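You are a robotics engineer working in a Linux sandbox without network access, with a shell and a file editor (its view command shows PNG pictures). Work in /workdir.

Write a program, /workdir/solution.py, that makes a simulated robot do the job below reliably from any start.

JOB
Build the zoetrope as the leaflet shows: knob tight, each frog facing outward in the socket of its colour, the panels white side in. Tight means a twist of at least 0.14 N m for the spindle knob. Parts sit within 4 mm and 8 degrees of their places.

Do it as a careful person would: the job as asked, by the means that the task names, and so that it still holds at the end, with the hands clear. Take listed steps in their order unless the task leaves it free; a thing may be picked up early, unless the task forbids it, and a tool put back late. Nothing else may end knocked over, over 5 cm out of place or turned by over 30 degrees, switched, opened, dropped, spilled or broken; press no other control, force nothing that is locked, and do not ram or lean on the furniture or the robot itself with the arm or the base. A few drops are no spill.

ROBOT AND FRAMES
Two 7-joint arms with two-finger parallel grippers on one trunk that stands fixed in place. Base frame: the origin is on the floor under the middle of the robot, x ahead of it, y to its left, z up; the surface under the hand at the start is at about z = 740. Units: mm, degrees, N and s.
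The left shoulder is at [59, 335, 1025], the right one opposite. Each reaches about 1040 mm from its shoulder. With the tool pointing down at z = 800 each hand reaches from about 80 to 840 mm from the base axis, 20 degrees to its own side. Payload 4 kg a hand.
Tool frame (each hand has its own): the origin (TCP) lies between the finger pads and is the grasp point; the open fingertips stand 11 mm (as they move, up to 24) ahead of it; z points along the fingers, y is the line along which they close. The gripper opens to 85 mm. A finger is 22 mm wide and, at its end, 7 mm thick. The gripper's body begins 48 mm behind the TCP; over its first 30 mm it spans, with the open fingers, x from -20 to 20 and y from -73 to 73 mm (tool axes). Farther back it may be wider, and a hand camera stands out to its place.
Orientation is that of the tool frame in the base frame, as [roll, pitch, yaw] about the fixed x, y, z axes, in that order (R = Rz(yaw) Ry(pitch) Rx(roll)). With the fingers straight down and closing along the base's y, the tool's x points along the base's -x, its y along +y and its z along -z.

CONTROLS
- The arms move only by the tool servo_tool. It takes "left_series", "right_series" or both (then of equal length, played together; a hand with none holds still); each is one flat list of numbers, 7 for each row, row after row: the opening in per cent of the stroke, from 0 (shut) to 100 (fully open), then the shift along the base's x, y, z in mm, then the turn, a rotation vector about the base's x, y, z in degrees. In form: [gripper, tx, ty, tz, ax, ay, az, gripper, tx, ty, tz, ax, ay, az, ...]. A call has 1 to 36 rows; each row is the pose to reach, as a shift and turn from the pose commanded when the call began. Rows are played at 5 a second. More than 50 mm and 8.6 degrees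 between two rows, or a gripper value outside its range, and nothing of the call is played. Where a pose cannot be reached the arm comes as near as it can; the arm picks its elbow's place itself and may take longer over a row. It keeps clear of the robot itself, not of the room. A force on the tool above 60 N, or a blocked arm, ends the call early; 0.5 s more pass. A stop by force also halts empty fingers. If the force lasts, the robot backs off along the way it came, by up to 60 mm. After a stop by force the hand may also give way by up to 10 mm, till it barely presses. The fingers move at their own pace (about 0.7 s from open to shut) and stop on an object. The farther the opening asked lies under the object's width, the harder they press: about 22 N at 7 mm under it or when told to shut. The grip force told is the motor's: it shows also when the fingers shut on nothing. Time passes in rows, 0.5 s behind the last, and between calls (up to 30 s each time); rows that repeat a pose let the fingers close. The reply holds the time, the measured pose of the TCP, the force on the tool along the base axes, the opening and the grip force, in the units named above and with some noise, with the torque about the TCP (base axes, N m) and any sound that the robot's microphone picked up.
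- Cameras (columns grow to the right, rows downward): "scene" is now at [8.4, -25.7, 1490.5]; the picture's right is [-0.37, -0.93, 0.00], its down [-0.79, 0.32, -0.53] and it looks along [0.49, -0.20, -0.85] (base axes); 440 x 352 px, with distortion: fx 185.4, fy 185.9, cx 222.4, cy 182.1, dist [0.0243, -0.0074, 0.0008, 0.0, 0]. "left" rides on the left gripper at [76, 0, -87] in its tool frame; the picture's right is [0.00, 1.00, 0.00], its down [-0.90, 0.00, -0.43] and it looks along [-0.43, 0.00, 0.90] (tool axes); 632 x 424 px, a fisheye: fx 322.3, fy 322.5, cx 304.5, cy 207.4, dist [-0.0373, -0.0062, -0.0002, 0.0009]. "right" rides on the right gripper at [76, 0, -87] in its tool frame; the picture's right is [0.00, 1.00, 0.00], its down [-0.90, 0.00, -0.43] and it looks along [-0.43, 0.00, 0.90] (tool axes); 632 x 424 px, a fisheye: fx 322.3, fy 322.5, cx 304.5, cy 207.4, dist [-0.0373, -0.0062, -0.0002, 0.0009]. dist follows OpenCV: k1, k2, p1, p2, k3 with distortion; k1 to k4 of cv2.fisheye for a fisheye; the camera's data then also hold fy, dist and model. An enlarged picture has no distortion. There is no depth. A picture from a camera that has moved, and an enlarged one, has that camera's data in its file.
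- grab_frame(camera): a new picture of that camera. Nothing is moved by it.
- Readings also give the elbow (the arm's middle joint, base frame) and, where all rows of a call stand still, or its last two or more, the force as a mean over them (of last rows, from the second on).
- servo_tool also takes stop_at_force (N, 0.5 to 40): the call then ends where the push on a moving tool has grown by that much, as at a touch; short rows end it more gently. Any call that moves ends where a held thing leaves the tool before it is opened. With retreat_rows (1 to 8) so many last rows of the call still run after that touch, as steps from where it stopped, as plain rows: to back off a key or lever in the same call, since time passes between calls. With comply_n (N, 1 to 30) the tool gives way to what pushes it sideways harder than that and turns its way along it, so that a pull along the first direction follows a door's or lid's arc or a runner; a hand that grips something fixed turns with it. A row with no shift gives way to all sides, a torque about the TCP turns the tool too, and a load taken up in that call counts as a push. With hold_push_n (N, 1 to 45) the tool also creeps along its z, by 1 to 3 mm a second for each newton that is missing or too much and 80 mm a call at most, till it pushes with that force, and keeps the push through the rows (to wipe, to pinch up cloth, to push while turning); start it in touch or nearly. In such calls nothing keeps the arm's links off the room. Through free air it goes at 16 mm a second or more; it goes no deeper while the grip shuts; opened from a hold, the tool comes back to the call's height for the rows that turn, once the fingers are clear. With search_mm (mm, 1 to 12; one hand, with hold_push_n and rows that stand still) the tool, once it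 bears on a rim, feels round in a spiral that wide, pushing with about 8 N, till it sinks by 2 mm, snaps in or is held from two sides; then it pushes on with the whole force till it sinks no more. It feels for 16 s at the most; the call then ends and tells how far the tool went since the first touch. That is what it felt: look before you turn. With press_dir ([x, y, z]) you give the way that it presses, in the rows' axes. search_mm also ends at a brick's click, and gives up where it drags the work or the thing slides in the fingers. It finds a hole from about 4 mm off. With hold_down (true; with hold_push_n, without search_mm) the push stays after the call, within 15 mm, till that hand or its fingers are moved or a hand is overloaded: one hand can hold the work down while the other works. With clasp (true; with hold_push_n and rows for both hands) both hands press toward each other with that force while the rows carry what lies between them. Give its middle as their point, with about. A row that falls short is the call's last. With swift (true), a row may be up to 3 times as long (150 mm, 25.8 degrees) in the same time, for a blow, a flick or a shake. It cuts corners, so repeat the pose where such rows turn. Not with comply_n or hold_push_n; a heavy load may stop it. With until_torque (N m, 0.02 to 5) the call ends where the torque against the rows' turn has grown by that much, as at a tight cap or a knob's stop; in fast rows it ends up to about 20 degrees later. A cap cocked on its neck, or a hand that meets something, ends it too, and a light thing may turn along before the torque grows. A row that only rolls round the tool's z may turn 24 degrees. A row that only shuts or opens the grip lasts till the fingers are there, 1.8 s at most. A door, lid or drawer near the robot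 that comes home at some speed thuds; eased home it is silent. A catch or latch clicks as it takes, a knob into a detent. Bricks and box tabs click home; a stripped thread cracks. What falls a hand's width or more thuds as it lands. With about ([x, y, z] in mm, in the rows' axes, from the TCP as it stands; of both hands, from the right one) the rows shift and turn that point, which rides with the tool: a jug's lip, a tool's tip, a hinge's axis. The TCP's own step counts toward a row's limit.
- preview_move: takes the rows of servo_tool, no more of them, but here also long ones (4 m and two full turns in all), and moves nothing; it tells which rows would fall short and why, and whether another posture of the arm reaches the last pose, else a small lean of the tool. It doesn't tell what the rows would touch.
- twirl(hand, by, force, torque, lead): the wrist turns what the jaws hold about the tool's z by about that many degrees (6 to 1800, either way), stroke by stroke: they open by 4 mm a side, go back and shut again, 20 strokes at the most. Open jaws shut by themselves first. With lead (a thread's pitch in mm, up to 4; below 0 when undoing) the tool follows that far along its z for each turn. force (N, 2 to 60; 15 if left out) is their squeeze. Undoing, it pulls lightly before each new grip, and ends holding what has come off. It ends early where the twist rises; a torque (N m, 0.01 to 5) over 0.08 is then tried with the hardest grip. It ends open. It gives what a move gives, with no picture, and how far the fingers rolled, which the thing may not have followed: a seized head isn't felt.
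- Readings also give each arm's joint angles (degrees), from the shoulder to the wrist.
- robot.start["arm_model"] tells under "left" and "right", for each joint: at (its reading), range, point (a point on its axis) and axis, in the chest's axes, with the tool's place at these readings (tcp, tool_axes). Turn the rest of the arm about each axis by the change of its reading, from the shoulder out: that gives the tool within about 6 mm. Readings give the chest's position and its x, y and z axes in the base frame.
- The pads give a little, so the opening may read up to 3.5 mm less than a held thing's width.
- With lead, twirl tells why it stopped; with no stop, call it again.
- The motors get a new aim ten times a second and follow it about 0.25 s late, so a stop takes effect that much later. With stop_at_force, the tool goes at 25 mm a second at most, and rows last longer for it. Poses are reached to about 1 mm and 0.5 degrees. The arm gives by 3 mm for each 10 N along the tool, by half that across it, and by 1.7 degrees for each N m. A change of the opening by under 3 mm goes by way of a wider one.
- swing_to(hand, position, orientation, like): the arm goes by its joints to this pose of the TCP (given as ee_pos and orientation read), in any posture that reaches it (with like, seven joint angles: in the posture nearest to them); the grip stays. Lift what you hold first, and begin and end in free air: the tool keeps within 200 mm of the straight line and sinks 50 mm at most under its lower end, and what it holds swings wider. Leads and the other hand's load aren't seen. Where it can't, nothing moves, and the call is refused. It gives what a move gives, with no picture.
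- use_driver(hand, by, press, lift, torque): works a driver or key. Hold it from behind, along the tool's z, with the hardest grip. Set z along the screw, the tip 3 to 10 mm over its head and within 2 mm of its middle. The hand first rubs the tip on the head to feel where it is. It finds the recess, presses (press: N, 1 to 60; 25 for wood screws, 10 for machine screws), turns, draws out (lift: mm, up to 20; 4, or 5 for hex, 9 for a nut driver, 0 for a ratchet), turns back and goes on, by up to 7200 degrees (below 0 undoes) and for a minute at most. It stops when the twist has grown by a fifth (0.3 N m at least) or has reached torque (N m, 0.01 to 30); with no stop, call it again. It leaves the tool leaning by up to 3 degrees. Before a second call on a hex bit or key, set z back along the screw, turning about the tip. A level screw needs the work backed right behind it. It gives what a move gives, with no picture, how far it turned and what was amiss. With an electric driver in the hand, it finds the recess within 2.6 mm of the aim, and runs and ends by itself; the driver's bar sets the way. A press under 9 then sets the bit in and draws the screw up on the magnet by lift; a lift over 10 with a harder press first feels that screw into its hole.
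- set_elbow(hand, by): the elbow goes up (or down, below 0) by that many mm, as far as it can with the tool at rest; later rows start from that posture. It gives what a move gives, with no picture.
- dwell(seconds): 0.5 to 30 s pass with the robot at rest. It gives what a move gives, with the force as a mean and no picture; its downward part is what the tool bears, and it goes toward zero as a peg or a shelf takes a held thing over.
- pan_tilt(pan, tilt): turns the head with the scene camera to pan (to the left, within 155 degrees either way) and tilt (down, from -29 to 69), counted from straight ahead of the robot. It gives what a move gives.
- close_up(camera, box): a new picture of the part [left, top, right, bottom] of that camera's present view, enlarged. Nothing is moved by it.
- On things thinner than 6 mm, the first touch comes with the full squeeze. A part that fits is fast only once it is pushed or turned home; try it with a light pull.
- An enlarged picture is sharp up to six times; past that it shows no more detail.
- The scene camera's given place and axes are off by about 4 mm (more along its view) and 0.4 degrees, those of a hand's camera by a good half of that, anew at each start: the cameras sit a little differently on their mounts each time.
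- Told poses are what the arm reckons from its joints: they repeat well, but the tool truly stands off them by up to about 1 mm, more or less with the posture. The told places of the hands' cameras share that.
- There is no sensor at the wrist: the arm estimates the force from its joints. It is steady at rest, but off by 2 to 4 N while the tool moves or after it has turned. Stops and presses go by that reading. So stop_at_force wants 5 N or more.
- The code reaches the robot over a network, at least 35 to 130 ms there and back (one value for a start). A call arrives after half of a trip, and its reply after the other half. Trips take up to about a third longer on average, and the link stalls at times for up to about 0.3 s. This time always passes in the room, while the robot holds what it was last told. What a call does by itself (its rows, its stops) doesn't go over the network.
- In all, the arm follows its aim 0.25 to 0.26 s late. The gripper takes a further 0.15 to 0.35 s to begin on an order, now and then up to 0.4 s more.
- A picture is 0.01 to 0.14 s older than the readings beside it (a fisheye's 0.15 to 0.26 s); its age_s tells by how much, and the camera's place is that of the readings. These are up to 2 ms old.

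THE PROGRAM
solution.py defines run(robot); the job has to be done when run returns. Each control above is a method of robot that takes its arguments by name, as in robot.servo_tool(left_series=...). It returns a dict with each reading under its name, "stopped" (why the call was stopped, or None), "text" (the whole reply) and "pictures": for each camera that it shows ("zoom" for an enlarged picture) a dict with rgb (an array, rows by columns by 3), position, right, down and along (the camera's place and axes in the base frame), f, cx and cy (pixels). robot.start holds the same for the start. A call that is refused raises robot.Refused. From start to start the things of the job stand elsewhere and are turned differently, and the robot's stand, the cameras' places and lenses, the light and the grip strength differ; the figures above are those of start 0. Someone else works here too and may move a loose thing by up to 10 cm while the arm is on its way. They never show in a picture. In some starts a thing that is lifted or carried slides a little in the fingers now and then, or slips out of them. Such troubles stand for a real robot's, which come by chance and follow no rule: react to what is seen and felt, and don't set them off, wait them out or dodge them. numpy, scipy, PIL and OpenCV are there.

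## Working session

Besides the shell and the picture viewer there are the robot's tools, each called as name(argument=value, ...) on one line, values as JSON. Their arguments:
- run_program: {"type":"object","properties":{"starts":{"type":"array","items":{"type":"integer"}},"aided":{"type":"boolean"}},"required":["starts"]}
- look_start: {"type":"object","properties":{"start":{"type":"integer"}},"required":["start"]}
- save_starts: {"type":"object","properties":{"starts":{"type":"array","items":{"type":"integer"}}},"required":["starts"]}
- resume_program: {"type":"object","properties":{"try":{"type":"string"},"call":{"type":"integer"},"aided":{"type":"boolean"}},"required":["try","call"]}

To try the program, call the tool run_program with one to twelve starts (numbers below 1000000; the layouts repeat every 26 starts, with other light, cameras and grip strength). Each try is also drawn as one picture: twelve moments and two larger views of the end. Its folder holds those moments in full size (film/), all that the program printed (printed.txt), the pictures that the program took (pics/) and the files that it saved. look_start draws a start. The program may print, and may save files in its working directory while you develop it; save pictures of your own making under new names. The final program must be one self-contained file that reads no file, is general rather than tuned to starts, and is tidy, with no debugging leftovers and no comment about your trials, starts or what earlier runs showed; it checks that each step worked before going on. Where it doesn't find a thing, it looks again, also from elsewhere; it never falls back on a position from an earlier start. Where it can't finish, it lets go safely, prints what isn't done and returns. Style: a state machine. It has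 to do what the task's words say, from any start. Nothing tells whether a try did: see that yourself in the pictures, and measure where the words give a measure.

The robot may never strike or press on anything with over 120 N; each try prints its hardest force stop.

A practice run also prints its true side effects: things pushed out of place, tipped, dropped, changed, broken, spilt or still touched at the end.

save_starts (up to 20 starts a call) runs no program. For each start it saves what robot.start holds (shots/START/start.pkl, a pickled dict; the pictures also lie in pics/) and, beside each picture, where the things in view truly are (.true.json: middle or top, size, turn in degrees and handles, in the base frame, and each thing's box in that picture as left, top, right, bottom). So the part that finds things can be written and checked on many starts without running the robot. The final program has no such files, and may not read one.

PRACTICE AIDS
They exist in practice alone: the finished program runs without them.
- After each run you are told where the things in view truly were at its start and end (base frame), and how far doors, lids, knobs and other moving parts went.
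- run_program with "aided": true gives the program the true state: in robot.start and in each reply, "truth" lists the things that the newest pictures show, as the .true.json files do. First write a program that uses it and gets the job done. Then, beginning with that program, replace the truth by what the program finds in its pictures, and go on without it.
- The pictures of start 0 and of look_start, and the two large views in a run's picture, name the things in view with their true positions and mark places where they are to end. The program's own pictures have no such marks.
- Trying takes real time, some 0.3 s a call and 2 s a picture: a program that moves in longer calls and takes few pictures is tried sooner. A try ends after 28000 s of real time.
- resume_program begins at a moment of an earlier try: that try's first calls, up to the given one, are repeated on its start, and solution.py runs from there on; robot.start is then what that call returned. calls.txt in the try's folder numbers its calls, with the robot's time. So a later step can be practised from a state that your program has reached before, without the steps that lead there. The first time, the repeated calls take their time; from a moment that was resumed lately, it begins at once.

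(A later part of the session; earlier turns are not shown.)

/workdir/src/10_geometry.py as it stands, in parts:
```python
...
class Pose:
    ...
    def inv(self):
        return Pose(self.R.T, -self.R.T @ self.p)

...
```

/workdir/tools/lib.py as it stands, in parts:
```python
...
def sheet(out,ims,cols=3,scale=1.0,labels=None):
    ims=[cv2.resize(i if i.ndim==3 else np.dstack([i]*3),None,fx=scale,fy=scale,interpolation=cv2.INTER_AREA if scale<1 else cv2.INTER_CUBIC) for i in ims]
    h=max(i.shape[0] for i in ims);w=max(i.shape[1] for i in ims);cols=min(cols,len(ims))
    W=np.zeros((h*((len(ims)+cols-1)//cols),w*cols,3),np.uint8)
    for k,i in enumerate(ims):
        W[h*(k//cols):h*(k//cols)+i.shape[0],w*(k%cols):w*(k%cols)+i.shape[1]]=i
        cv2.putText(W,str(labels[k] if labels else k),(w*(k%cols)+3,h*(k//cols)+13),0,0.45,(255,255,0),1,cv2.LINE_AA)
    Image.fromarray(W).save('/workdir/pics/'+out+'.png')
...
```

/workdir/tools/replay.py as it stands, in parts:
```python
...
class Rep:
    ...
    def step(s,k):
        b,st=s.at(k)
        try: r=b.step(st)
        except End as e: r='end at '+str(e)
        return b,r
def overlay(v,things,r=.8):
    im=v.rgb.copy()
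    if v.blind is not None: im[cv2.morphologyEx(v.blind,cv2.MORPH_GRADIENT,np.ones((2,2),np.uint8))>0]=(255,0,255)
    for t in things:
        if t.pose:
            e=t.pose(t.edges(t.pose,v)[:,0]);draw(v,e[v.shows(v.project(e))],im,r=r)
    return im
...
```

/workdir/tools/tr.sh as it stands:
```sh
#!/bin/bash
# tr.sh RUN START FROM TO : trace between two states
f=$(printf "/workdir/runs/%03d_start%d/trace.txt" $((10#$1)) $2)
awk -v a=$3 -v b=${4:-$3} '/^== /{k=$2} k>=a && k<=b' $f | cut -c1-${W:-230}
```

```bash
cd /workdir; cat > tools/st.sh <<'E'
#!/bin/bash
# st.sh RUN START [FROM TO]: states, setbacks and fits only
W=${W:-125} /workdir/tools/tr.sh $1 $2 ${3:-0} ${4:-9999} | grep -v '^  #' | grep -v 'CHOOSE\|RECOVER\| PLAN ' | sed -E 's/ w[0-9]+ / /; s/ frog//; s/ +/ /g'
E
chmod +x tools/st.sh; tools/st.sh 19 0 | grep -v '^ platter' | awk 'NR>12' | cut -c1-100 | grep -v 'not where' | head -120
```

```text
== 5 PICK platter right t81.1 [599.8 -624.7 750.7] y-178.4 t0.3 m0.81 c0.0 stNone spin0.0
 refit platter m0.88 d[-0.5 -0.1 -0.4] r[-0. -0.1 0. ] tip [-0.6 -0.1 -0.4]
== 6 CARRY platter right t95.3 [599.6 -624.1 751.1] y-178.4 t0.3 m0.81 
 refit platter m0.79 d[-0.1 1. -0. ] r[-0.5 -0. -0.2] tip [-0.1 1.1 -0. ]
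 refit platter m0.81 d[-0.1 -0.6 0.1] r[0.1 0.2 0. ] tip [-0.1 -0.7 0.1]
== 7 INSERT platter right t102.2 [459.0 -253.1 837.8] y-178.0 t0.1 m0.81 c0.0 stNone spin0.0
== 8 RELEASE platter right t108.8 [457.8 -252.8 771.9] y-178.0 t0.4 m0.81 
== 10 LOCATE knob right t112.7 [352.6 -500.9 751.0] y-0.0 t0.0 m0.48 
== 13 LOCATE knob right t119.9 [350.9 -499.4 751.0] y0.0 t0.0 m0.72 
== 15 PICK knob right t122.9 [350.9 -499.2 751.1] y0.0 t0.0 m0.71 c0.0 stNone spin0.0
 refit knob m0.86 d[-0.5 -0.3 0. ] r[0. 0. 0.] tip [-0.5 -0.3 0. ]
== 16 CARRY knob right t136.9 [351.4 -499.1 751.1] y-0.0 t0.0 m0.71 
 refit knob m0.88 d[-0.2 0.5 0.1] r[ 0.2 0.4 -0. ] tip [-0.1 0.4 0.1]
 refit knob m0.86 d[-0.1 -0.2 -0.1] r[ 0. -0.1 -0. ] tip [-0.1 -0.2 -0.1]
== 17 INSERT knob right t144.6 [457.6 -253.3 835.7] y60.8 t0.2 m0.71 c0.0 stNone spin0.0
== 18 TIGHTEN knob right t146.5 [457.8 -252.7 819.5] y60.8 t0.4 m0.71 
 refit knob m0.89 d[-0.7 0.2 -0.2] r[-0.1 0.6 0.2] tip [-0.5 0.2 -0.2]
 refit knob m0.88 d[-0.3 0.4 -0.6] r[-0. 0.5 0.5] tip [-0.1 0.4 -0.6]
 refit knob m0.90 d[-0.3 0.4 -0.2] r[-0.1 0.6 -0.2] tip [-0.1 0.4 -0.2]
 twist 0.36 grip 22.6
== 19 RELEASE knob right t403.8 [457.6 -253.1 813.0] y60.3 t0.6 m0.71 
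 refit knob m0.90 d[-0.6 0.4 -0.1] r[-0.1 0.3 0.6] tip [-0.5 0.5 -0.1]
== 21 LOCATE red right t405.8 [623.5 -85.3 740.0] y149.8 t0.0 m0.91 
== 23 PICK red right t411.8 [620.3 -84.1 739.4] y148.9 t0.0 m0.96 c2.4 st0 spin0.0
 refit red m1.01 d[-0.5 0.6 0. ] r[ 0. -0. -0.5] tip [-0.5 0.5 0. ]
== 24 CARRY red right t427.2 [619.5 -84.3 739.4] y149.4 t0.0 m0.96 
 refit red m1.01 d[ 0.1 0.5 -0.3] r[ 0.1 -0.2 0.1] tip [-0. 0.4 -0.3]
 refit red m0.84 d[-0.4 -0.1 -0.1] r[-0. 0.2 -0. ] tip [-0.3 -0. -0.1]
== 25 INSERT red right t435.6 [391.8 -255.9 802.3] y-178.1 t0.4 m0.96 c0.0 st0 spin0.0
== 26 RELEASE red right t438.2 [391.4 -254.7 777.1] y-178.1 t0.2 m0.96 
 refit red m1.01 d[-1.2 -0. -0.1] r[ 0. -0.3 0.2] tip [-1.4 -0. -0. ]
== 28 LOCATE green right t442.0 [606.2 6.8 751.0] y160.6 t0.0 m0.91 
== 30 PICK green right t448.1 [606.6 7.2 752.1] y160.9 t0.0 m0.93 c0.0 st3 spin0.0
 refit green m0.96 d[0.4 0.4 0.2] r[-0.1 -0.3 0.2] tip [0.1 0.4 0.2]
== 31 CARRY green right t462.9 [606.6 6.7 751.9] y160.7 t0.3 m0.93 
 refit green m0.75 d[-0.3 -0.6 0.2] r[ 0. -0.3 -0.2] tip [-0.6 -0.6 0.2]
 refit green m0.87 d[-0.1 0.3 0.1] r[-0.1 0.3 -0. ] tip [0.2 0.4 0.1]
== 32 INSERT green right t474.8 [506.5 -299.0 802.3] y-43.2 t0.4 m0.93 c0.0 st3 spin0.0
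== 33 RELEASE green right t477.5 [506.4 -298.4 777.9] y-43.2 t0.2 m0.93 
 refit green m0.99 d[-1.1 0.1 0.9] r[ 0. -0.5 0.1] tip [-1.7 0.1 0.9]
== 35 LOCATE orange left t480.9 [725.6 40.9 740.0] y-81.6 t0.0 m0.89 
== 37 PICK orange left t496.7 [724.8 41.6 737.7] y-81.7 t0.0 m0.94 c7.4 st1 spin0.0
 refit orange m1.01 d[-2. 0.5 -0.1] r[-0. 0.1 -0.3] tip [-1.9 0.5 -0.1]
== 38 CARRY orange left t512.8 [725.5 39.8 738.2] y-81.5 t0.1 m0.94 
 refit orange m0.82 d[-0.1 0.1 -0.5] r[-0.2 -0.2 0.2] tip [-0.2 0.3 -0.5]
 refit orange m0.76 d[-0.6 0.1 -0.5] r[-0.1 0.2 -0.1] tip [-0.5 0.1 -0.5]
== 39 INSERT orange left t525.1 [414.2 -299.3 803.5] y-133.2 t0.1 m0.94 c3.1 st1 spin0.0
== 40 RELEASE orange left t528.1 [412.9 -301.3 776.9] y-133.2 t0.3 m0.94 
 refit orange m0.97 d[-1.2 0.2 -0. ] r[ 0.1 -0.6 0.3] tip [-1.5 0.2 0.1]
== 42 LOCATE purple left t531.6 [672.6 118.7 740.0] y-118.7 t0.0 m0.92 
== 44 PICK purple left t539.6 [672.5 118.0 739.7] y-119.5 t0.0 m0.94 c7.0 st6 spin0.0
 refit purple m0.94 d[-0.5 -0.6 0.1] r[ 0.1 -0.1 -0.1] tip [-0.6 -0.6 0. ]
== 45 CARRY purple left t555.9 [672.3 118.8 739.7] y-119.5 t0.1 m0.94 
 refit purple m0.96 d[0.5 2. 0.2] r[-1.4 -0.2 0.2] tip [0.3 3.2 0.2]
 refit purple m0.97 d[-0.1 0.3 0.1] r[-0. -0.3 -0.2] tip [-0.4 0.3 0.1]
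== 46 INSERT purple left t567.9 [457.7 -185.3 802.2] y91.4 t0.0 m0.94 c0.0 st6 spin0.0
== 47 RELEASE purple left t571.0 [457.8 -185.7 777.0] y91.4 t0.0 m0.94 
 refit purple m1.00 d[-0.3 0.8 -0.6] r[-0.2 -0.5 0.9] tip [-0.7 0.9 -0.6]
== 49 LOCATE yellow left t574.5 [584.7 241.9 740.0] y-35.6 t0.0 m0.91 
== 51 PICK yellow left t582.0 [584.5 242.7 740.6] y-34.6 t0.0 m0.94 c16.5 st2 spin0.0
 refit yellow m0.91 d[-0.7 -0.9 0. ] r[ 0.1 -0.1 0.2] tip [-0.8 -0.9 0.1]
== 52 CARRY yellow left t604.9 [584.6 241.6 740.9] y-34.8 t0.1 m0.94 
 refit yellow m0.95 d[-0.9 0.1 0.5] r[ 0.2 -1. 0. ] tip [-1.6 -0.1 0.9]
 refit yellow m0.94 d[ 0.5 -0.3 0.3] r[-0. 1.5 0.1] tip [ 1.6 -0.2 -0.4]
== 53 INSERT yellow left t615.4 [462.3 -316.6 802.5] y-87.2 t1.9 m0.94 c6.7 st2 spin0.0
== 54 RELEASE yellow left t635.2 [468.8 -317.1 777.1] y-87.5 t0.7 m0.94 
!! release: the platter was not seen on the spindle
== 57 LOCATE blue left t643.2 [467.0 254.7 740.0] y-112.0 t0.0 m0.76 
== 59 PICK blue left t649.4 [467.9 252.9 739.3] y-112.3 t0.0 m0.93 c3.3 st5 spin0.0
 refit blue m1.00 d[-0.7 0.1 0.1] r[-0. 0. -0.2] tip [-0.7 0.1 0.1]
== 60 CARRY blue left t662.2 [467.7 252.2 739.2] y-112.2 t0.0 m0.93 
 refit blue m0.99 d[ 0.6 0.2 -0.1] r[0. 0.1 0.1] tip [ 0.7 0.2 -0.1]
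 refit blue m1.00 d[-0.4 -0.1 0. ] r[0.1 1.1 0.1] tip [ 0.7 -0.1 0. ]
== 61 INSERT blue left t677.0 [494.5 -195.7 802.3] y57.2 t1.3 m0.93 c3.3 st5 spin0.0
== 62 RELEASE blue left t679.9 [494.4 -196.4 777.1] y57.2 t0.3 m0.93 
 refit blue m1.04 d[-1. -0.2 -0.1] r[ 0. -0.1 -0.5] tip [-1.1 -0.3 -0. ]
== 64 LOCATE pink right t683.7 [323.8 138.6 740.0] y54.9 t0.0 m0.82 
== 66 PICK pink right t699.1 [324.2 137.8 740.5] y55.2 t0.0 m0.93 c8.8 st7 spin0.0
 refit pink m0.92 d[-0.5 0.5 -0. ] r[ 0. -0.1 -0.2] tip [-0.6 0.5 -0. ]
== 67 CARRY pink right t714.3 [324.2 137.0 740.4] y55.4 t0.1 m0.93 
 refit pink m0.96 d[ 0.7 -0.6 0.2] r[-0. 0.2 -0.1] tip [ 0.8 -0.6 0.3]
 refit pink m0.86 d[ 0. 0. -0.] r[-0.1 -0. -0.2] tip [ 0. 0.1 -0. ]
== 68 INSERT pink right t724.3 [403.1 -217.6 802.8] y147.2 t0.2 m0.93 c3.4 st7 spin0.0
== 69 RELEASE pink right t744.0 [404.3 -211.4 776.1] y147.1 t0.3 m0.93 
!! release: the platter was not seen on the spindle
== 72 LOCATE pink right t751.5 [404.3 -211.4 776.1] y147.1 t0.3 m0.93 
== 75 LOCATE teal right t776.6 [386.7 -92.9 740.0] y13.0 t0.0 m0.85 
== 77 PICK teal right t780.9 [386.9 -92.7 740.2] y13.7 t0.0 m0.95 c0.0 st4 spin0.0
 refit teal m0.93 d[-0.5 0.3 0.1] r[-0. -0.2 0.5] tip [-0.8 0.3 0.1]
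== 78 CARRY teal right t794.4 [386.2 -93.2 740.1] y13.1 t0.2 m0.95 
 refit teal m0.91 d[-0.4 0.5 0.4] r[ 0.4 -0.4 0.1] tip [-0.8 0.1 0.4]
 refit teal m0.91 d[-0.2 0.4 0.1] r[0. 0.2 0.1] tip [0. 0.4 0.1]
== 79 INSERT teal right t803.5 [523.1 -245.9 802.0] y7.1 t0.1 m0.95 c0.0 st4 spin0.0
== 80 RELEASE teal right t808.6 [522.2 -243.8 777.8] y7.7 t0.3 m0.95 
 refit teal m1.00 d[-0.7 0.1 0.8] r[-0.3 -0.2 0.9] tip [-1. 0.4 0.8]
== 82 LOCATE pink right t812.4 [405.3 -213.3 777.6] y144.7 t0.0 m0.83 
== 85 LOCATE yellow right t823.1 [466.8 -318.0 777.5] y-83.7 t0.0 m0.81 
== 88 LOCATE pink right t832.9 [403.4 -214.3 777.5] y146.5 t0.0 m0.91 
== 91 LOCATE yellow right t841.6 [468.0 -318.8 777.5] y-84.0 t0.0 m0.82 
== 94 LOCATE pink right t851.6 [402.8 -214.2 777.5] y146.5 t0.0 m0.90 
== 97 LOCATE yellow right t860.3 [467.8 -318.6 777.5] y-84.3 t0.0 m0.82 
== 100 LOCATE pink right t870.1 [403.8 -214.6 777.5] y146.6 t0.0 m0.90 
== 103 LOCATE yellow right t878.0 [467.8 -319.1 777.5] y-83.4 t0.0 m0.84 
== 106 LOCATE yellow right t887.4 [467.4 -318.5 777.5] y-83.3 t0.0 m0.77 
== 109 LOCATE pink right t894.9 [403.6 -213.8 777.5] y146.6 t0.0 m0.86 
== 112 LOCATE yellow right t903.5 [467.5 -318.8 777.5] y-83.6 t0.0 m0.82 
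== 115 INSPECT right t912.3 
 refit red m0.00 d[0. 0. 0.] r[0. 0. 0.] tip [0. 0. 0.]
 refit orange m0.00 d[0. 0. 0.] r[0. 0. 0.] tip [0. 0. 0.]
 refit green m0.96 d[-0.2 -0.4 0.6] r[-0.7 -0.6 -0.5] tip [ 0.5 -1. 0.6]
 refit teal m1.05 d[ 0.1 -0.1 0.1] r[ 0. -0.9 -1.1] tip [ 1.1 -0.1 0.1]
 refit blue m1.01 d[ 0.2 0.4 -0.3] r[ 0.8 -0.2 1.1] tip [ 0.4 1.2 -0.3]
 refit purple m0.00 d[0. 0. 0.] r[0. 0. 0.] tip [0. 0. 0.]
== 117 LOCATE red right t915.3 [392.2 -263.4 777.7] y-171.1 t0.0 m0.96 
== 120 LOCATE purple right t924.2 [446.2 -187.2 777.7] y97.9 t0.0 m0.81 
== 123 LOCATE purple right t944.6 [447.7 -187.0 777.7] y98.1 t0.0 m0.88 
== 126 LOCATE red right t955.3 [391.9 -263.9 777.7] y-171.3 t0.0 m0.89 
== 129 LOCATE orange right t962.1 [419.0 -306.5 777.7] y-126.8 t0.0 m0.81 
== 132 LOCATE orange right t970.0 [418.9 -306.1 777.7] y-126.2 t0.0 m0.92 
== 135 LOCATE red right t977.0 [391.8 -262.9 777.7] y-170.8 t0.0 m0.90 
```

```bash
cd /workdir && tools/tr.sh 19 0 53 54 | cut -c1-260;  tools/tr.sh 19 0 68 68; cd tools; cat > x.py <<'E'
from replay import *
ims=[];lb=[]
for st,ks in ((0,[10,54,69,82,115]),):
    R=Rep(19,st)
    for k in ks:
        b,r=R.step(k)
        for v in R.views[-2:]: ims.append(overlay(v,[b.part,b.scene.platter] if b.part else b.scene.things));lb.append('%d %d %s'%(st,k,R.snaps[k][0]))
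sheet('a',ims,4,.6,lb)
E
python3 x.py | grep -v refit
```

```text
== 53 INSERT yellow frog left t615.4 w713 [462.3 -316.6 802.5] y-87.2 t1.9 m0.94 c6.7 st2 spin0.0
  #285 t617.5 servo l [462.7,-310.8,846.3] [179.7,30.3,93.2] F[-0.1,0.7,-0.5] T0.11 w28.0 q[50,55,0,62,-26,39,-126] {'stop_at_force': 7} {'stopped': 'stopped in row 8 (left hand): the force on the tool changed by as much as was as
  #286 t635.2 servo l [469.0,-309.7,836.7] [-179.8,31.2,92.8] F[-7.1,-1.9,6.3] T0.44 w28.0 q[49,56,-1,62,-28,38,-123] {'hold_push_n': 8,'search_mm': 5} {'the left tool went since the first touch': [6.1,1.8,-1.3]}
== 54 RELEASE yellow frog left t635.2 w735 [468.8 -317.1 777.1] y-87.5 t0.7 m0.94 
  #287 t637.8 servo l [468.2,-310.0,837.6] [-179.7,31.2,92.9] F[-2.1,-0.8,-3.1] T0.13 w36.8 q[49,56,-1,62,-28,38,-123]  
  #288 t639.8 servo l [472.1,-280.1,871.1] [-179.9,30.7,92.8] F[0.3,0.0,-2.4] T0.09 w37.1 q[47,51,-1,66,-28,40,-122]  
  #289 t640.8 servo l [466.3,-284.5,880.4] [-179.7,31.2,92.9] F[1.5,0.2,-2.1] T-0.07 w37.1 q[47,50,-1,66,-28,40,-123]  
  #290 pic left
!! release: the platter was not seen on the spindle
== 68 INSERT pink frog right t724.3 w827 [403.1 -217.6 802.8] y147.2 t0.2 m0.93 c3.4 st7 spin0.0
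  #342 t726.3 servo r [406.5,-217.6,833.7] [-180.0,-14.6,146.4] F[1.6,1.3,0.2] T-0.01 w28.3 q[-33,75,-93,108,61,84,72] {'stop_at_force': 7} {'stopped': 'stopped in row 7 (right hand): the force on the tool changed by as much as wa
  #343 t744.0 servo r [407.2,-212.3,824.0] [-179.6,-14.9,146.7] F[0.1,0.2,8.2] T-0.07 w28.0 q[-32,75,-90,107,61,81,73] {'hold_push_n': 8,'search_mm': 5} {'the right tool went since the first touch': [0.8,6.2,-0.9]}
!! locate: the knob is not where it was
!! release: the platter was not seen on the spindle
!! release: the platter was not seen on the spindle
!! locate: the pink frog is not where it was
```

View /workdir/pics/a.png

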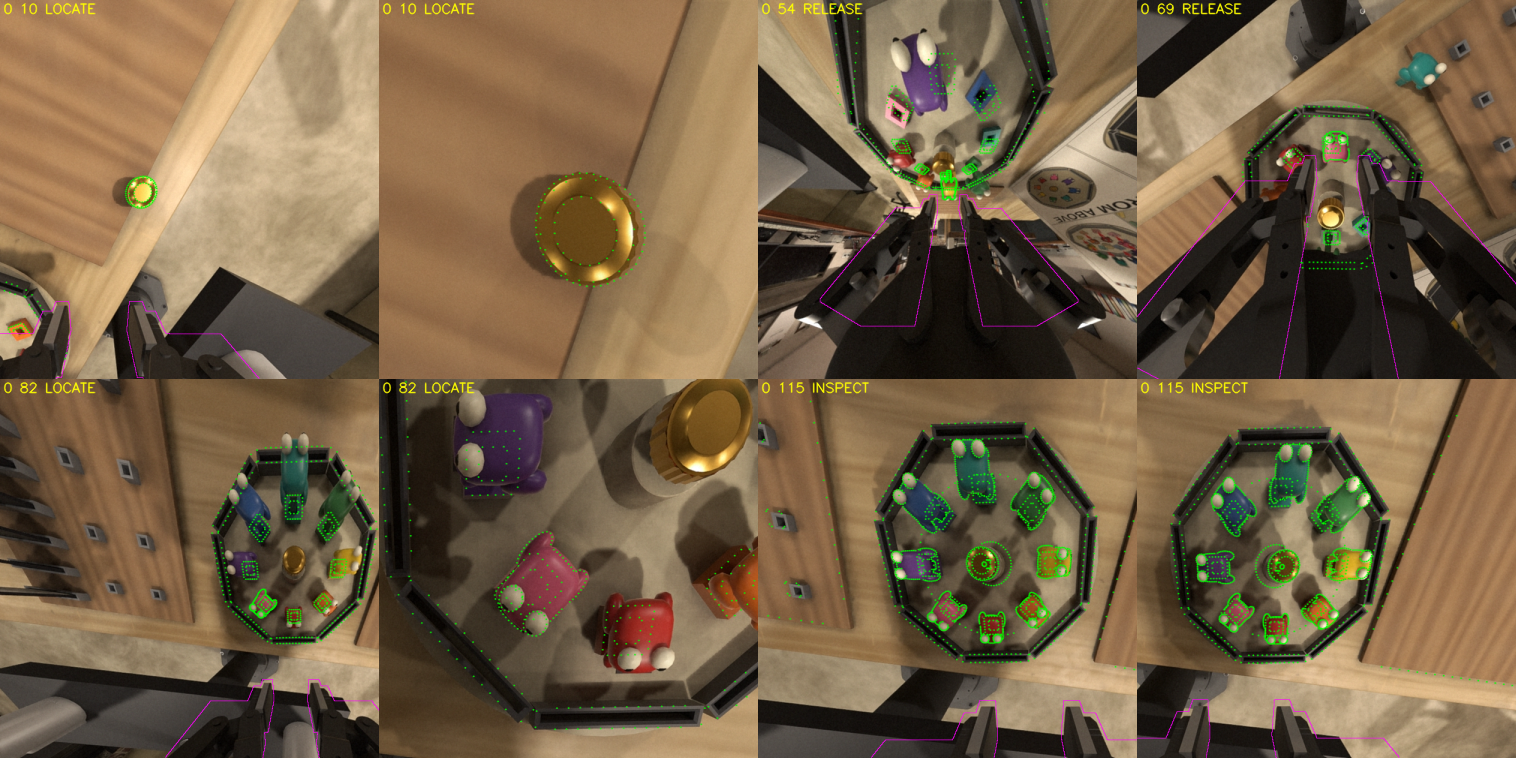

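```bash
cd /workdir && tools/st.sh 19 0 140 | grep -v '^ platter' | awk '/panel/{f=1} f' | cut -c1-100 | sed 's/ tip.*//; s/ t0.0//' | head -100
```

```text
== 173 LOCATE panel 1 right t1114.9 [373.7 162.6 751.0] y-0.1 m0.00 
 refit panel 1 m0.95 d[-1.9 -3.1 -0.8] r[-0. -0.2 0.2]
== 175 PICK panel 1 right t1120.6 [372.2 159.5 750.2] y0.0 t0.3 m0.95 c0.0 st0 spin0.0
 refit panel 1 m0.80 d[-1.6 0.9 0. ] r[ 0.1 -0. 0.8]
== 176 CARRY panel 1 right t1135.5 [372.8 157.9 750.2] y-0.7 t0.1 m0.95 
 refit panel 1 m1.00 d[ 0.5 -0. -0.1] r[ 0.1 -0.5 0. ]
 refit panel 1 m1.00 d[-0.4 0. -0.1] r[ 0. 0.2 -0. ]
== 177 INSERT panel 1 right t1144.4 [333.3 -272.0 807.1] y8.8 t0.3 m0.95 c0.0 st0 spin0.0
== 178 RELEASE panel 1 right t1165.1 [352.1 -274.2 775.0] y9.7 t0.8 m0.95 
 refit panel 1 m0.94 d[ 0.1 -1.8 -0.8] r[-1.1 0.1 1. ]
== 180 LOCATE panel 2 right t1170.5 [411.7 162.5 751.0] y-0.1 m0.00 
 refit panel 2 m0.91 d[-2.1 -2.5 -1.5] r[-0.1 -0.1 0.2]
== 182 PICK panel 2 right t1190.2 [409.7 160.0 749.5] y0.0 t0.1 m0.91 c0.0 st1 spin0.0
 refit panel 2 m0.86 d[-2.4 1.2 -0. ] r[ 0. -0. 0.5]
== 183 CARRY panel 2 right t1210.8 [410.8 157.6 749.5] y-0.5 t0.1 m0.91 
 refit panel 2 m1.00 d[ 0.5 -0.4 -0.2] r[ 0.1 -0.7 -0.1]
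 refit panel 2 m1.00 d[-0. 0.1 -0.1] r[0. 0.3 0.1]
== 184 INSERT panel 2 right t1224.0 [385.9 -356.5 806.6] y54.7 t0.3 m0.91 c0.0 st1 spin0.0
!! insert: the panel 2 ended 7 mm above its seat
== 186 CARRY panel 2 right t1236.3 [385.9 -356.5 806.6] y54.7 t0.3 m0.91 
 refit panel 2 m0.95 d[-0.3 0.2 0.1] r[-0. 1.9 -0. ]
 refit panel 2 m1.00 d[-0.2 0.1 -0.1] r[-0. 0.2 -0. ]
== 187 INSERT panel 2 right t1242.8 [381.1 -352.9 807.4] y51.8 t0.1 m0.91 c0.0 st1 spin0.0
== 188 RELEASE panel 2 right t1254.2 [391.2 -335.3 780.2] y47.3 t2.9 m0.91 
 refit panel 2 m0.91 d[-0. -0. -0.3] r[-0.1 -0.1 -0.3]
== 190 LOCATE panel 3 right t1257.8 [449.7 162.4 751.0] y-0.1 m0.00 
 refit panel 3 m0.97 d[-0.8 -3.6 -0.8] r[-0.1 -0.6 0.1]
== 192 PICK panel 3 right t1263.9 [449.9 158.7 750.2] y0.0 t0.6 m0.97 c0.0 st3 spin0.0
 refit panel 3 m0.91 d[-1.6 0.9 -0. ] r[-0.1 -0. 0.1]
== 193 CARRY panel 3 right t1283.1 [448.7 160.3 750.2] y-0.0 t0.5 m0.97 
 refit panel 3 m0.81 d[-1.3 0.7 -0.1] r[-0.1 0.3 -0.1]
 refit panel 3 m0.87 d[-0.1 0.4 -0.1] r[-0.1 -0.2 -0.1]
== 194 INSERT panel 3 right t1293.0 [461.6 -379.8 806.4] y91.7 t0.2 m0.97 c0.0 st2 spin0.0
== 195 RELEASE panel 3 right t1296.2 [460.8 -359.5 775.9] y91.9 t0.2 m0.97 
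 refit panel 3 m0.82 d[-0.6 0.7 -0.8] r[-0.8 0. 0.4]
== 197 LOCATE panel 4 right t1299.6 [487.7 162.4 751.0] y-0.1 m0.00 
 refit panel 4 m0.89 d[-2. -3.2 -0. ] r[ 0.1 -0.4 0.2]
== 199 PICK panel 4 right t1305.7 [486.4 159.4 751.0] y0.1 t0.5 m0.89 c0.0 st3 spin0.0
 refit panel 4 m0.77 d[-0.4 -0.3 -0. ] r[-0. 0. 0.3]
== 200 CARRY panel 4 right t1318.7 [486.6 159.8 751.0] y-0.2 t0.4 m0.89 
 refit panel 4 m0.75 d[-0.3 0.8 -0.2] r[ 0. -1.3 -0. ]
 refit panel 4 m0.98 d[-0.8 -0.4 0.1] r[-0.1 1.3 -0.2]
== 201 INSERT panel 4 right t1330.1 [551.2 -339.4 807.5] y137.6 t1.0 m0.89 c0.0 st3 spin0.0
== 202 RELEASE panel 4 right t1333.4 [536.0 -325.1 776.7] y137.2 t0.3 m0.89 
 refit panel 4 m0.83 d[-0. 0.7 -0.4] r[0.1 0. 0.7]
== 204 LOCATE panel 5 left t1337.3 [525.7 162.3 751.0] y-0.1 m0.00 
 refit panel 5 m0.94 d[-1.6 -2. -0.2] r[ 0.1 -0.8 0.2]
== 206 PICK panel 5 left t1347.2 [525.3 160.5 750.8] y0.1 t0.8 m0.94 c0.1 st6 spin0.0
 refit panel 5 m0.74 d[-0.6 -0.1 -0. ] r[-0.1 0. 0.1]
== 207 CARRY panel 5 left t1362.1 [525.3 161.0 750.8] y-0.1 t0.7 m0.94 
!! carry: the platter was not seen on the spindle
== 209 CARRY panel 5 left t1368.5 [525.3 161.0 750.8] y-0.1 t0.7 m0.94 
 refit panel 5 m0.98 d[ 0.1 0.1 -0.1] r[-0.1 0. -0.1]
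 refit panel 5 m1.00 d[-0.2 -0.3 -0.1] r[-0. 0. 0.1]
== 210 INSERT panel 5 left t1374.0 [447.0 -128.3 808.6] y-85.2 t0.1 m0.94 c0.0 st6 spin0.0
!! insert: the panel 5 ended 4 mm above its seat
== 212 CARRY panel 5 left t1396.4 [447.0 -128.3 808.6] y-85.2 t0.1 m0.94 
 refit panel 5 m0.90 d[2.5 0.2 0.1] r[0. 2.7 0. ]
 refit panel 5 m0.95 d[-1.5 0.1 0. ] r[-0.1 1.4 0. ]
== 213 INSERT panel 5 left t1402.1 [440.0 -125.2 807.4] y-82.3 t1.6 m0.94 c0.0 st6 spin0.0
!! insert: the panel 5 ended 3 mm above its seat
== 215 SET_ASIDE panel 5 left t1424.7 [440.0 -125.2 807.4] y-82.3 t1.6 m0.94 
== 217 LOCATE panel 6 left t1435.3 [563.7 162.2 751.0] y-0.1 m0.00 
 refit panel 6 m0.89 d[-1.2 -0.8 -0.5] r[-0.1 -0.4 0.2]
== 219 PICK panel 6 left t1439.3 [563.1 161.2 750.5] y0.1 t0.4 m0.89 c0.0 st6 spin0.0
 refit panel 6 m0.97 d[ 0.1 0.5 -0. ] r[0.1 0. 0.6]
== 220 CARRY panel 6 left t1451.2 [562.8 161.2 750.5] y-0.5 t0.5 m0.89 
 refit panel 6 m1.00 d[ 0.4 0. -0.1] r[-0.1 0.1 -0.1]
 refit panel 6 m1.00 d[-0.4 0.1 -0.1] r[ 0. -0.3 0. ]
== 221 INSERT panel 6 left t1461.1 [434.4 -126.9 807.1] y-78.6 t0.3 m0.89 c0.0 st6 spin0.0
!! insert: the panel 6 ended 4 mm above its seat
== 223 CARRY panel 6 left t1483.4 [434.4 -126.9 807.1] y-78.6 t0.3 m0.89 
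 refit panel 6 m0.90 d[ 3.3 -0.1 -0.1] r[ 0. 1.6 -0.1]
 refit panel 6 m0.91 d[-1.5 -0.1 0. ] r[-0.1 1.6 0. ]
== 224 INSERT panel 6 left t1489.3 [417.3 -130.7 806.6] y-72.1 t2.0 m0.89 c0.0 st6 spin0.0
!! Not done: red, orange frog, yellow frog, pink frog, panel 5, panel 6, panel 7, panel 8.
```

```bash
cd /workdir && for k in 177 184 187 194 210 213 221; do W=400 tools/tr.sh 19 0 $k | sed -E "s/ q\[[^]]*\]//; s/\(.... *t? hand\).*//; s/'//g" | grep -v '^=='; echo; done; cd tools; cat > x.py <<'E'
from replay import *
ims=[];lb=[]
for st,ks in ((0,[176,183,186,188,207,209]),):
    R=Rep(19,st)
    for k in ks:
        b,r=R.step(k)
        if R.snaps[k][0]=='CARRY' and k!=207: b.part.pose=R.views[-1].told@b.arm.mount.inv()@b.held
        for v in R.views[-2:]: ims.append(overlay(v,[b.part,b.scene.platter] if b.part else b.scene.things));lb.append('%d %d %s'%(st,k,R.snaps[k][0]))
sheet('a',ims,4,.7,lb)
E
python3 x.py | grep -v refit
```

```text
  #613 t1146.7 servo r [352.5,-270.9,893.2] [179.6,-0.3,99.2] F[-0.1,-0.5,-1.1] T-0.33 w3.8 {stop_at_force: 7} {stopped: stopped in row 8 
  #614 t1165.1 servo r [350.7,-275.1,879.2] [179.1,-0.5,99.7] F[4.2,2.5,6.1] T-0.15 w4.5 {hold_push_n: 8,search_mm: 5} {the right tool went since the first touch: [-1.8,-4.8,-1.1]}

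  #645 t1226.1 servo r [398.5,-339.8,893.5] [179.9,-0.8,145.1] F[-0.5,0.4,0.8] T-0.02 w3.8 {stop_at_force: 7} {stopped: stopped in row 7 
  #646 t1234.1 servo r [401.0,-341.7,887.4] [-179.6,-3.0,142.2] F[0.5,-0.1,1.2] T-0.05 w3.8 {hold_push_n: 8,search_mm: 5} {stopped: stopped in row 4 
!! insert: the panel 2 ended 7 mm above its seat

  #656 t1244.9 servo r [392.4,-335.8,891.1] [179.8,1.9,141.6] F[0.4,-1.9,1.3] T0.0 w3.8 {stop_at_force: 7} {stopped: stopped in row 8 
  #657 t1254.2 servo r [395.6,-336.4,883.0] [-178.8,-0.9,137.2] F[-0.7,-0.4,2.6] T-0.2 w3.8 {hold_push_n: 8,search_mm: 5} {stopped: stopped in row 4 

  #684 t1296.2 servo r [462.8,-358.8,879.3] [-179.6,0.1,1.7] F[-1.5,-0.3,2.4] T0.01 w3.8 {stop_at_force: 7} {stopped: stopped in row 13 

  #741 t1376.2 servo l [450.7,-145.0,896.1] [-179.8,-0.3,-176.7] F[0.3,0.5,0.6] T-0.03 w3.8 {stop_at_force: 7} {stopped: stopped in row 8 
  #742 t1394.2 servo l [455.5,-141.0,885.6] [-177.7,-2.9,-173.3] F[0.0,-1.1,-0.6] T-0.04 w3.8 {hold_push_n: 8,search_mm: 5} {stopped: stopped in row 4 
!! insert: the panel 5 ended 4 mm above its seat

  #752 t1404.3 servo l [443.3,-146.4,891.5] [-179.8,4.0,-172.3] F[-0.7,-1.5,2.1] T0.02 w3.8 {stop_at_force: 7} {stopped: stopped in row 8 
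  #753 t1421.5 servo l [443.2,-141.1,883.9] [-178.8,3.9,-169.6] F[-1.0,-4.9,7.7] T0.36 w4.9 {hold_push_n: 8,search_mm: 5} {the left tool went since the first touch: [0.1,4.7,-7.0]}
!! insert: the panel 5 ended 3 mm above its seat

  #783 t1463.1 servo l [434.3,-147.7,896.3] [-179.8,0.0,-168.2] F[0.5,-1.0,1.5] T-0.03 w3.8 {stop_at_force: 7} {stopped: stopped in row 7 
  #784 t1480.2 servo l [432.9,-142.3,885.7] [-178.8,-0.7,-164.3] F[3.8,-4.7,5.1] T0.2 w5.2 {hold_push_n: 8,search_mm: 5} {the left tool went since the first touch: [-1.5,4.8,-10.0]}
!! insert: the panel 6 ended 4 mm above its seat

!! carry: the platter was not seen on the spindle
```

View /workdir/pics/a.png

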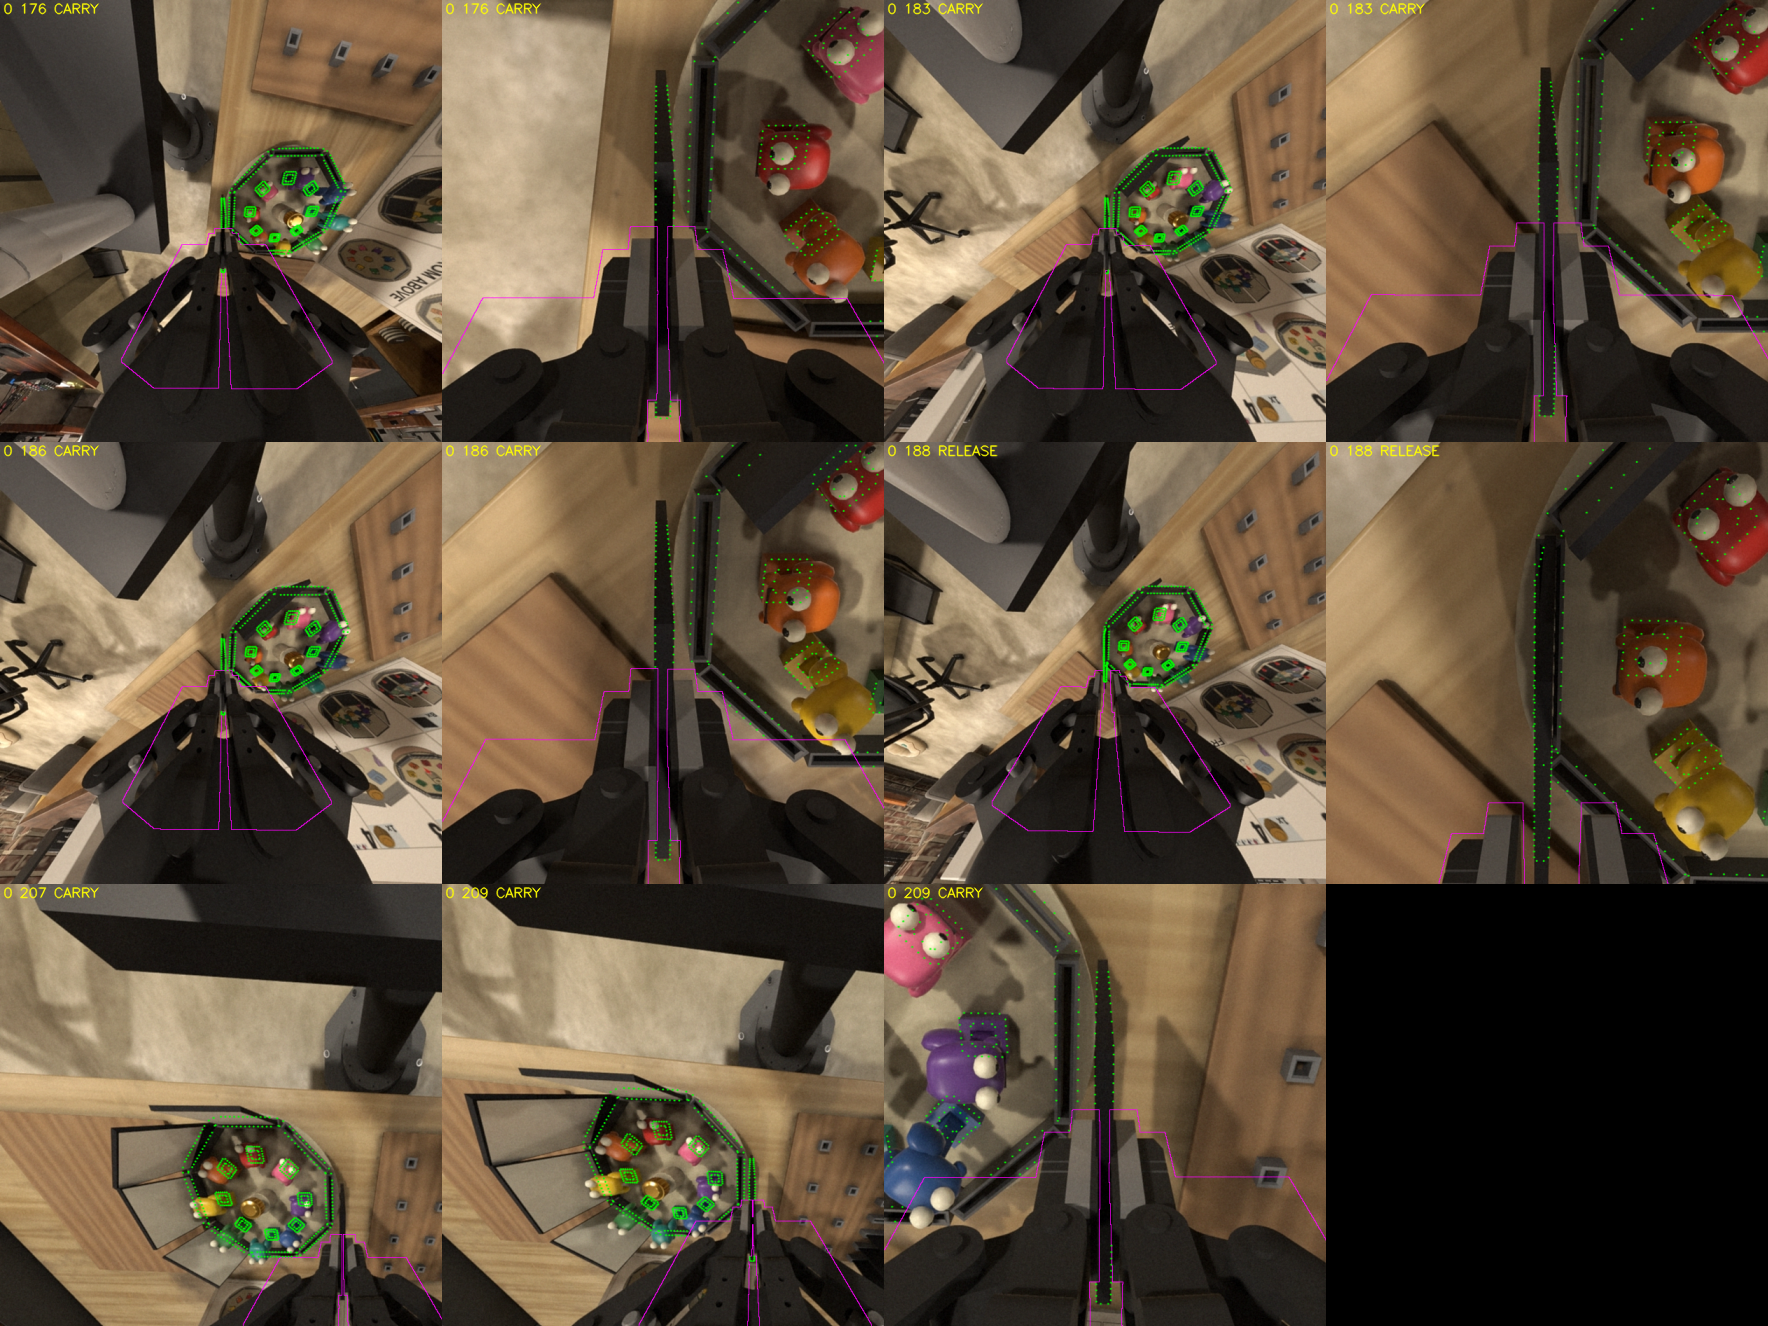

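```bash
cd /workdir && f() { sed -E 's/ tip.*//; s/ t0.0//' | cut -c1-130; }; echo --1; tools/st.sh 19 1 3 12 | f; echo --5; tools/st.sh 19 5 2 22 | f; echo --16; tools/st.sh 19 16 1 5 | f; grep -c . runs/019_start16/trace.txt; grep 'preview\|!!' runs/019_start16/trace.txt | tail -5 | cut -c1-250; echo --3; tools/st.sh 19 3 | awk '/LOCATE orange/{f=1} f' | head -62 | f
```

```text
--1
== 3 LOCATE teal left t55.5 [599.6 67.0 741.2] y-86.0 t92.1 m0.80 
== 5 PICK teal left t78.0 [590.2 63.1 757.4] y-85.7 t92.3 m0.88 c3.6 stNone spin0.0
 refit teal m0.93 d[-0.8 -0. 0.2] r[ 0. -0. -0.]
== 6 SET_ASIDE teal left t107.1 [591.0 63.2 757.2] y-85.7 t92.3 m0.88 
== 8 LOCATE platter right t118.0 [573.0 -411.6 751.0] y178.5 m0.00 
== 10 PICK platter right t131.9 [581.4 -411.7 740.7] y177.4 t2.3 m0.44 c6.9 stNone spin0.0
 refit platter m0.31 d[-2.7 -0.1 0.2] r[-0.4 -0.1 -0. ]
== 11 CARRY platter right t147.7 [580.3 -414.2 740.4] y177.5 t2.2 m0.44 
 refit platter m0.36 d[-1.8 -0. -0.7] r[ 0.3 -1.5 -0. ]
 refit platter m0.39 d[-3.3 0.3 -0.7] r[ 0.2 0.9 -0.3]
== 12 INSERT platter right t154.3 [570.6 -96.5 836.1] y177.9 t0.6 m0.44 c0.0 stNone spin0.0
--5
== 3 LOCATE red left t58.1 [545.4 -106.3 779.7] y24.9 t148.1 m0.78 
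== 5 PICK red left t77.9 [540.6 -125.0 775.9] y25.9 t159.2 m0.90 c2.6 stNone spin0.0
 refit red m0.96 d[-0. 0.1 0. ] r[ 0. 0.1 -0.2]
== 6 SET_ASIDE red left t106.8 [540.6 -125.2 775.9] y26.1 t159.0 m0.90 
== 8 LOCATE platter right t118.9 [558.7 -664.9 740.0] y-109.5 m0.00 
== 10 PICK platter right t128.0 [552.6 -658.5 751.1] y-109.6 t0.4 m0.77 c0.0 stNone spin0.0
 refit platter m0.84 d[ 0.2 -0.1 -0.4] r[0.2 0.1 0. ]
== 11 CARRY platter right t147.9 [552.9 -658.3 751.5] y-109.6 t0.3 m0.77 
 refit platter m0.72 d[-0.4 -0.5 0.5] r[ 0.3 -0.2 0. ]
 refit platter m0.74 d[ 0.3 0.3 -0.2] r[-0.1 0.1 -0.1]
== 12 INSERT platter right t155.2 [504.6 -233.5 837.8] y-109.6 t0.4 m0.77 c0.0 stNone spin0.0
== 13 RELEASE platter right t161.8 [504.6 -232.9 772.1] y-109.6 t0.1 m0.77 
 platter [504.5 -233.3 772.0] y-109.6 d [-0.1 -0.4 -0.1] -0.1
== 15 LOCATE knob right t166.3 [292.6 -251.5 740.0] y-0.0 m0.57 
!! plan: there is no way to take the knob
== 19 LOCATE knob right t176.2 [292.0 -250.0 738.4] y-0.0 m0.53 
!! plan: there is no way to take the knob
--16
== 1 SURVEY right t20.3 
 find_fixture m0.97 [604.0 -230.8 740.0] y2.1
 find_fixture m0.90 [338.7 -237.5 740.0] y0.0
 find_fixture m0.57 [407.5 156.1 740.0] y0.5
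 find_fixture m0.53 [331.3 -236.6 740.0] y-0.0
 find_fixture m0.73 [395.2 -570.3 740.0] y-0.9
== 3 LOCATE platter right t52.6 [364.1 -662.0 740.0] y-157.5 m0.00 
!! plan: there is no way to take the platter
168
  #124 preview right hand would fall short: row 5, 6, 7, 8, 9, 10, 11 (row 5: joint 1 at its end (1 is at the shoulder); short by 38.0 mm and 6.0 degrees; another posture of the arm reaches the last pose)
  #125 preview right hand would fall short: row 5, 6, 7, 8, 9, 10, 11 (row 5: joint 1 at its end (1 is at the shoulder); short by 38.0 mm and 6.0 degrees; another posture of the arm reaches the last pose)
  #126 preview right hand would fall short: row 8, 9, 10, 11, 12, 13, 14, 15, 16, 17, 18 (row 8: joint 1 at its end (1 is at the shoulder); short by 5.0 mm and 2.0 degrees; another posture of the arm reaches the las
!! pick: the right arm finds no way
!! Not done: platter, knob, red frog, orange frog, yellow frog, green frog, teal frog, blue frog, purple frog, pink frog, panel 1, panel 2, panel 3, panel 4, panel 5, panel 6, panel 7, panel 8.
--3
== 55 LOCATE orange left t629.3 [737.9 326.4 740.0] y71.7 m0.97 
== 57 PICK orange left t636.7 [736.1 325.0 741.2] y71.5 m0.95 c6.7 st1 spin0.0
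 refit orange m0.96 d[-0.9 -0. 0.1] r[-0. -0.2 -0.1]
== 58 CARRY orange left t653.5 [736.4 326.0 741.1] y71.6 t0.2 m0.95 
!! carry: the left arm cannot bring the orange to its seat
== 60 CARRY orange left t656.0 [736.4 326.0 741.1] y71.6 t0.2 m0.95 
!! carry: the left arm cannot bring the orange to its seat
== 62 CARRY orange left t657.0 [736.4 326.0 741.1] y71.6 t0.2 m0.95 
!! carry: the left arm cannot bring the orange to its seat
== 64 SET_ASIDE orange left t658.0 [736.4 326.0 741.1] y71.6 t0.2 m0.95 
 refit orange m0.98 d[ 0.9 -0.1 -0.1] r[ 0. -0.6 -0. ]
== 66 LOCATE orange left t670.2 [634.8 118.8 752.0] y71.7 t0.6 m0.95 
== 68 PICK orange left t674.2 [634.9 118.0 754.0] y71.7 m0.92 c6.7 st1 spin0.0
 refit orange m0.97 d[1.3 0.4 0.2] r[-0. -0.3 0.2]
== 69 CARRY orange left t687.7 [634.1 117.1 753.8] y71.5 t0.3 m0.92 
 platter [577.7 -166.6 772.1] y55.8 d [0.4 0.3 2. ] 0.0
 refit orange m0.93 d[-0.4 -0.4 0.3] r[ 1.3 -1.9 -0.3]
 platter [577.8 -166.3 772.3] y55.8 d [0.1 0.4 0.1] 0.1
 refit orange m0.94 d[-0.1 0.1 0.2] r[ 0.1 -0.5 -0.1]
== 70 INSERT orange left t695.6 [565.2 -100.7 803.3] y100.6 t0.6 m0.92 c5.8 st1 spin0.0
!! insert: the orange ended 3 mm above its seat
== 72 CARRY orange left t718.4 [565.2 -100.7 803.3] y100.6 t0.6 m0.92 
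 platter [577.3 -166.5 772.2] y54.8 d [-0.5 -0.2 -0. ] -1.1
 refit orange m0.94 d[1.1 0.4 0.2] r[-0.4 -6.3 0.6]
 platter [577.8 -166.5 772.2] y54.8 d [ 0.5 0. -0.1] 0.0
 refit orange m0.89 d[ 0.2 -0. 0.2] r[-0.1 -2.3 0.1]
== 73 INSERT orange left t724.5 [565.8 -99.9 803.7] y99.8 t2.6 m0.92 c2.0 st1 spin0.0
!! insert: the orange ended 4 mm above its seat
== 75 CARRY orange left t731.6 [565.8 -99.9 803.7] y99.8 t2.6 m0.92 
 platter [577.7 -166.4 772.3] y54.1 d [-0.1 0.1 0.1] -0.7
 refit orange m0.92 d[-0.1 -0.1 0.2] r[-0.1 -1.3 0.2]
 platter [577.8 -166.4 772.4] y54.1 d [0.1 0.1 0.2] 0.0
 refit orange m0.88 d[-0.3 0.2 0.1] r[-0.1 1.1 0.1]
== 76 INSERT orange left t737.3 [567.7 -101.8 803.2] y99.1 t1.0 m0.92 c0.5 st1 spin0.0
!! insert: the orange ended 3 mm above its seat
== 78 CARRY orange left t760.0 [567.7 -101.8 803.2] y99.1 t1.0 m0.92 
 platter [577.7 -166.8 772.3] y53.7 d [-0.1 -0.4 -0.1] -0.4
 refit orange m0.89 d[ 0.3 -0.1 0.3] r[-0.4 -7.9 0.3]
 platter [577.6 -166.9 771.9] y53.6 d [-0.1 -0.2 -0.4] -0.1
 refit orange m0.86 d[ 0.5 -0.1 0.2] r[-0.1 -0.6 0. ]
== 79 INSERT orange left t765.7 [567.6 -101.6 803.6] y98.4 t0.7 m0.92 c0.4 st1 spin0.0
!! insert: the orange ended 4 mm above its seat
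== 81 SET_ASIDE orange left t788.4 [567.6 -101.6 803.6] y98.4 t0.7 m0.92 
 refit orange m0.87 d[-1. 0. 0.8] r[-0.4 -8.4 0.3]
== 83 LOCATE teal left t799.2 [728.0 220.1 740.0] y32.6 m0.78 
== 85 SPIN teal left t804.5 [727.5 219.8 740.4] y32.5 m0.93 c20.3 st4 spin-67.5
 platter [574.3 -167.2 771.3] y55.0 d [-3.3 -0.3 -0.6] 1.4
 platter [574.0 -166.7 770.9] y-12.7 d [-0.3 0.5 -0.4] -0.2
== 87 PICK teal left t829.5 [727.5 219.8 740.4] y32.5 m0.93 c14.3 st4 spin0.0
 refit teal m0.99 d[-0.6 0.6 0.1] r[-0.2 -0.2 0. ]
== 88 CARRY teal left t847.3 [726.4 220.0 740.3] y32.5 t0.3 m0.93 
 platter [574.2 -167.8 771.8] y-12.6 d [ 0.2 -1.1 0.9] 0.1
 refit teal m0.95 d[ 1.8 -1.2 0.6] r[ 3.3 -0. -0.2]
 platter [574.4 -168.0 771.7] y-12.6 d [ 0.2 -0.1 -0.2] 0.0
 refit teal m0.95 d[-0.4 0.3 0.3] r[ 0.3 -1. -0.3]
== 89 INSERT teal left t858.6 [509.7 -154.1 802.2] y168.0 t0.8 m0.93 c0.0 st4 spin0.0
== 90 RELEASE teal left t861.4 [511.6 -153.5 779.0] y167.4 t0.8 m0.93 
 platter [574.4 -167.6 770.9] y-13.8 d [-0. 0.3 -0.7] -1.2
 refit teal m1.00 d[ 0.3 -0.4 -1.5] r[ 0.2 -0.2 0.4]
== 92 LOCATE blue left t865.1 [365.4 207.3 802.8] y-99.2 t153.6 m0.72 
!! locate: the blue is not where it was
== 95 LOCATE blue right t874.1 [367.4 212.2 740.4] y149.0 m0.89 
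```

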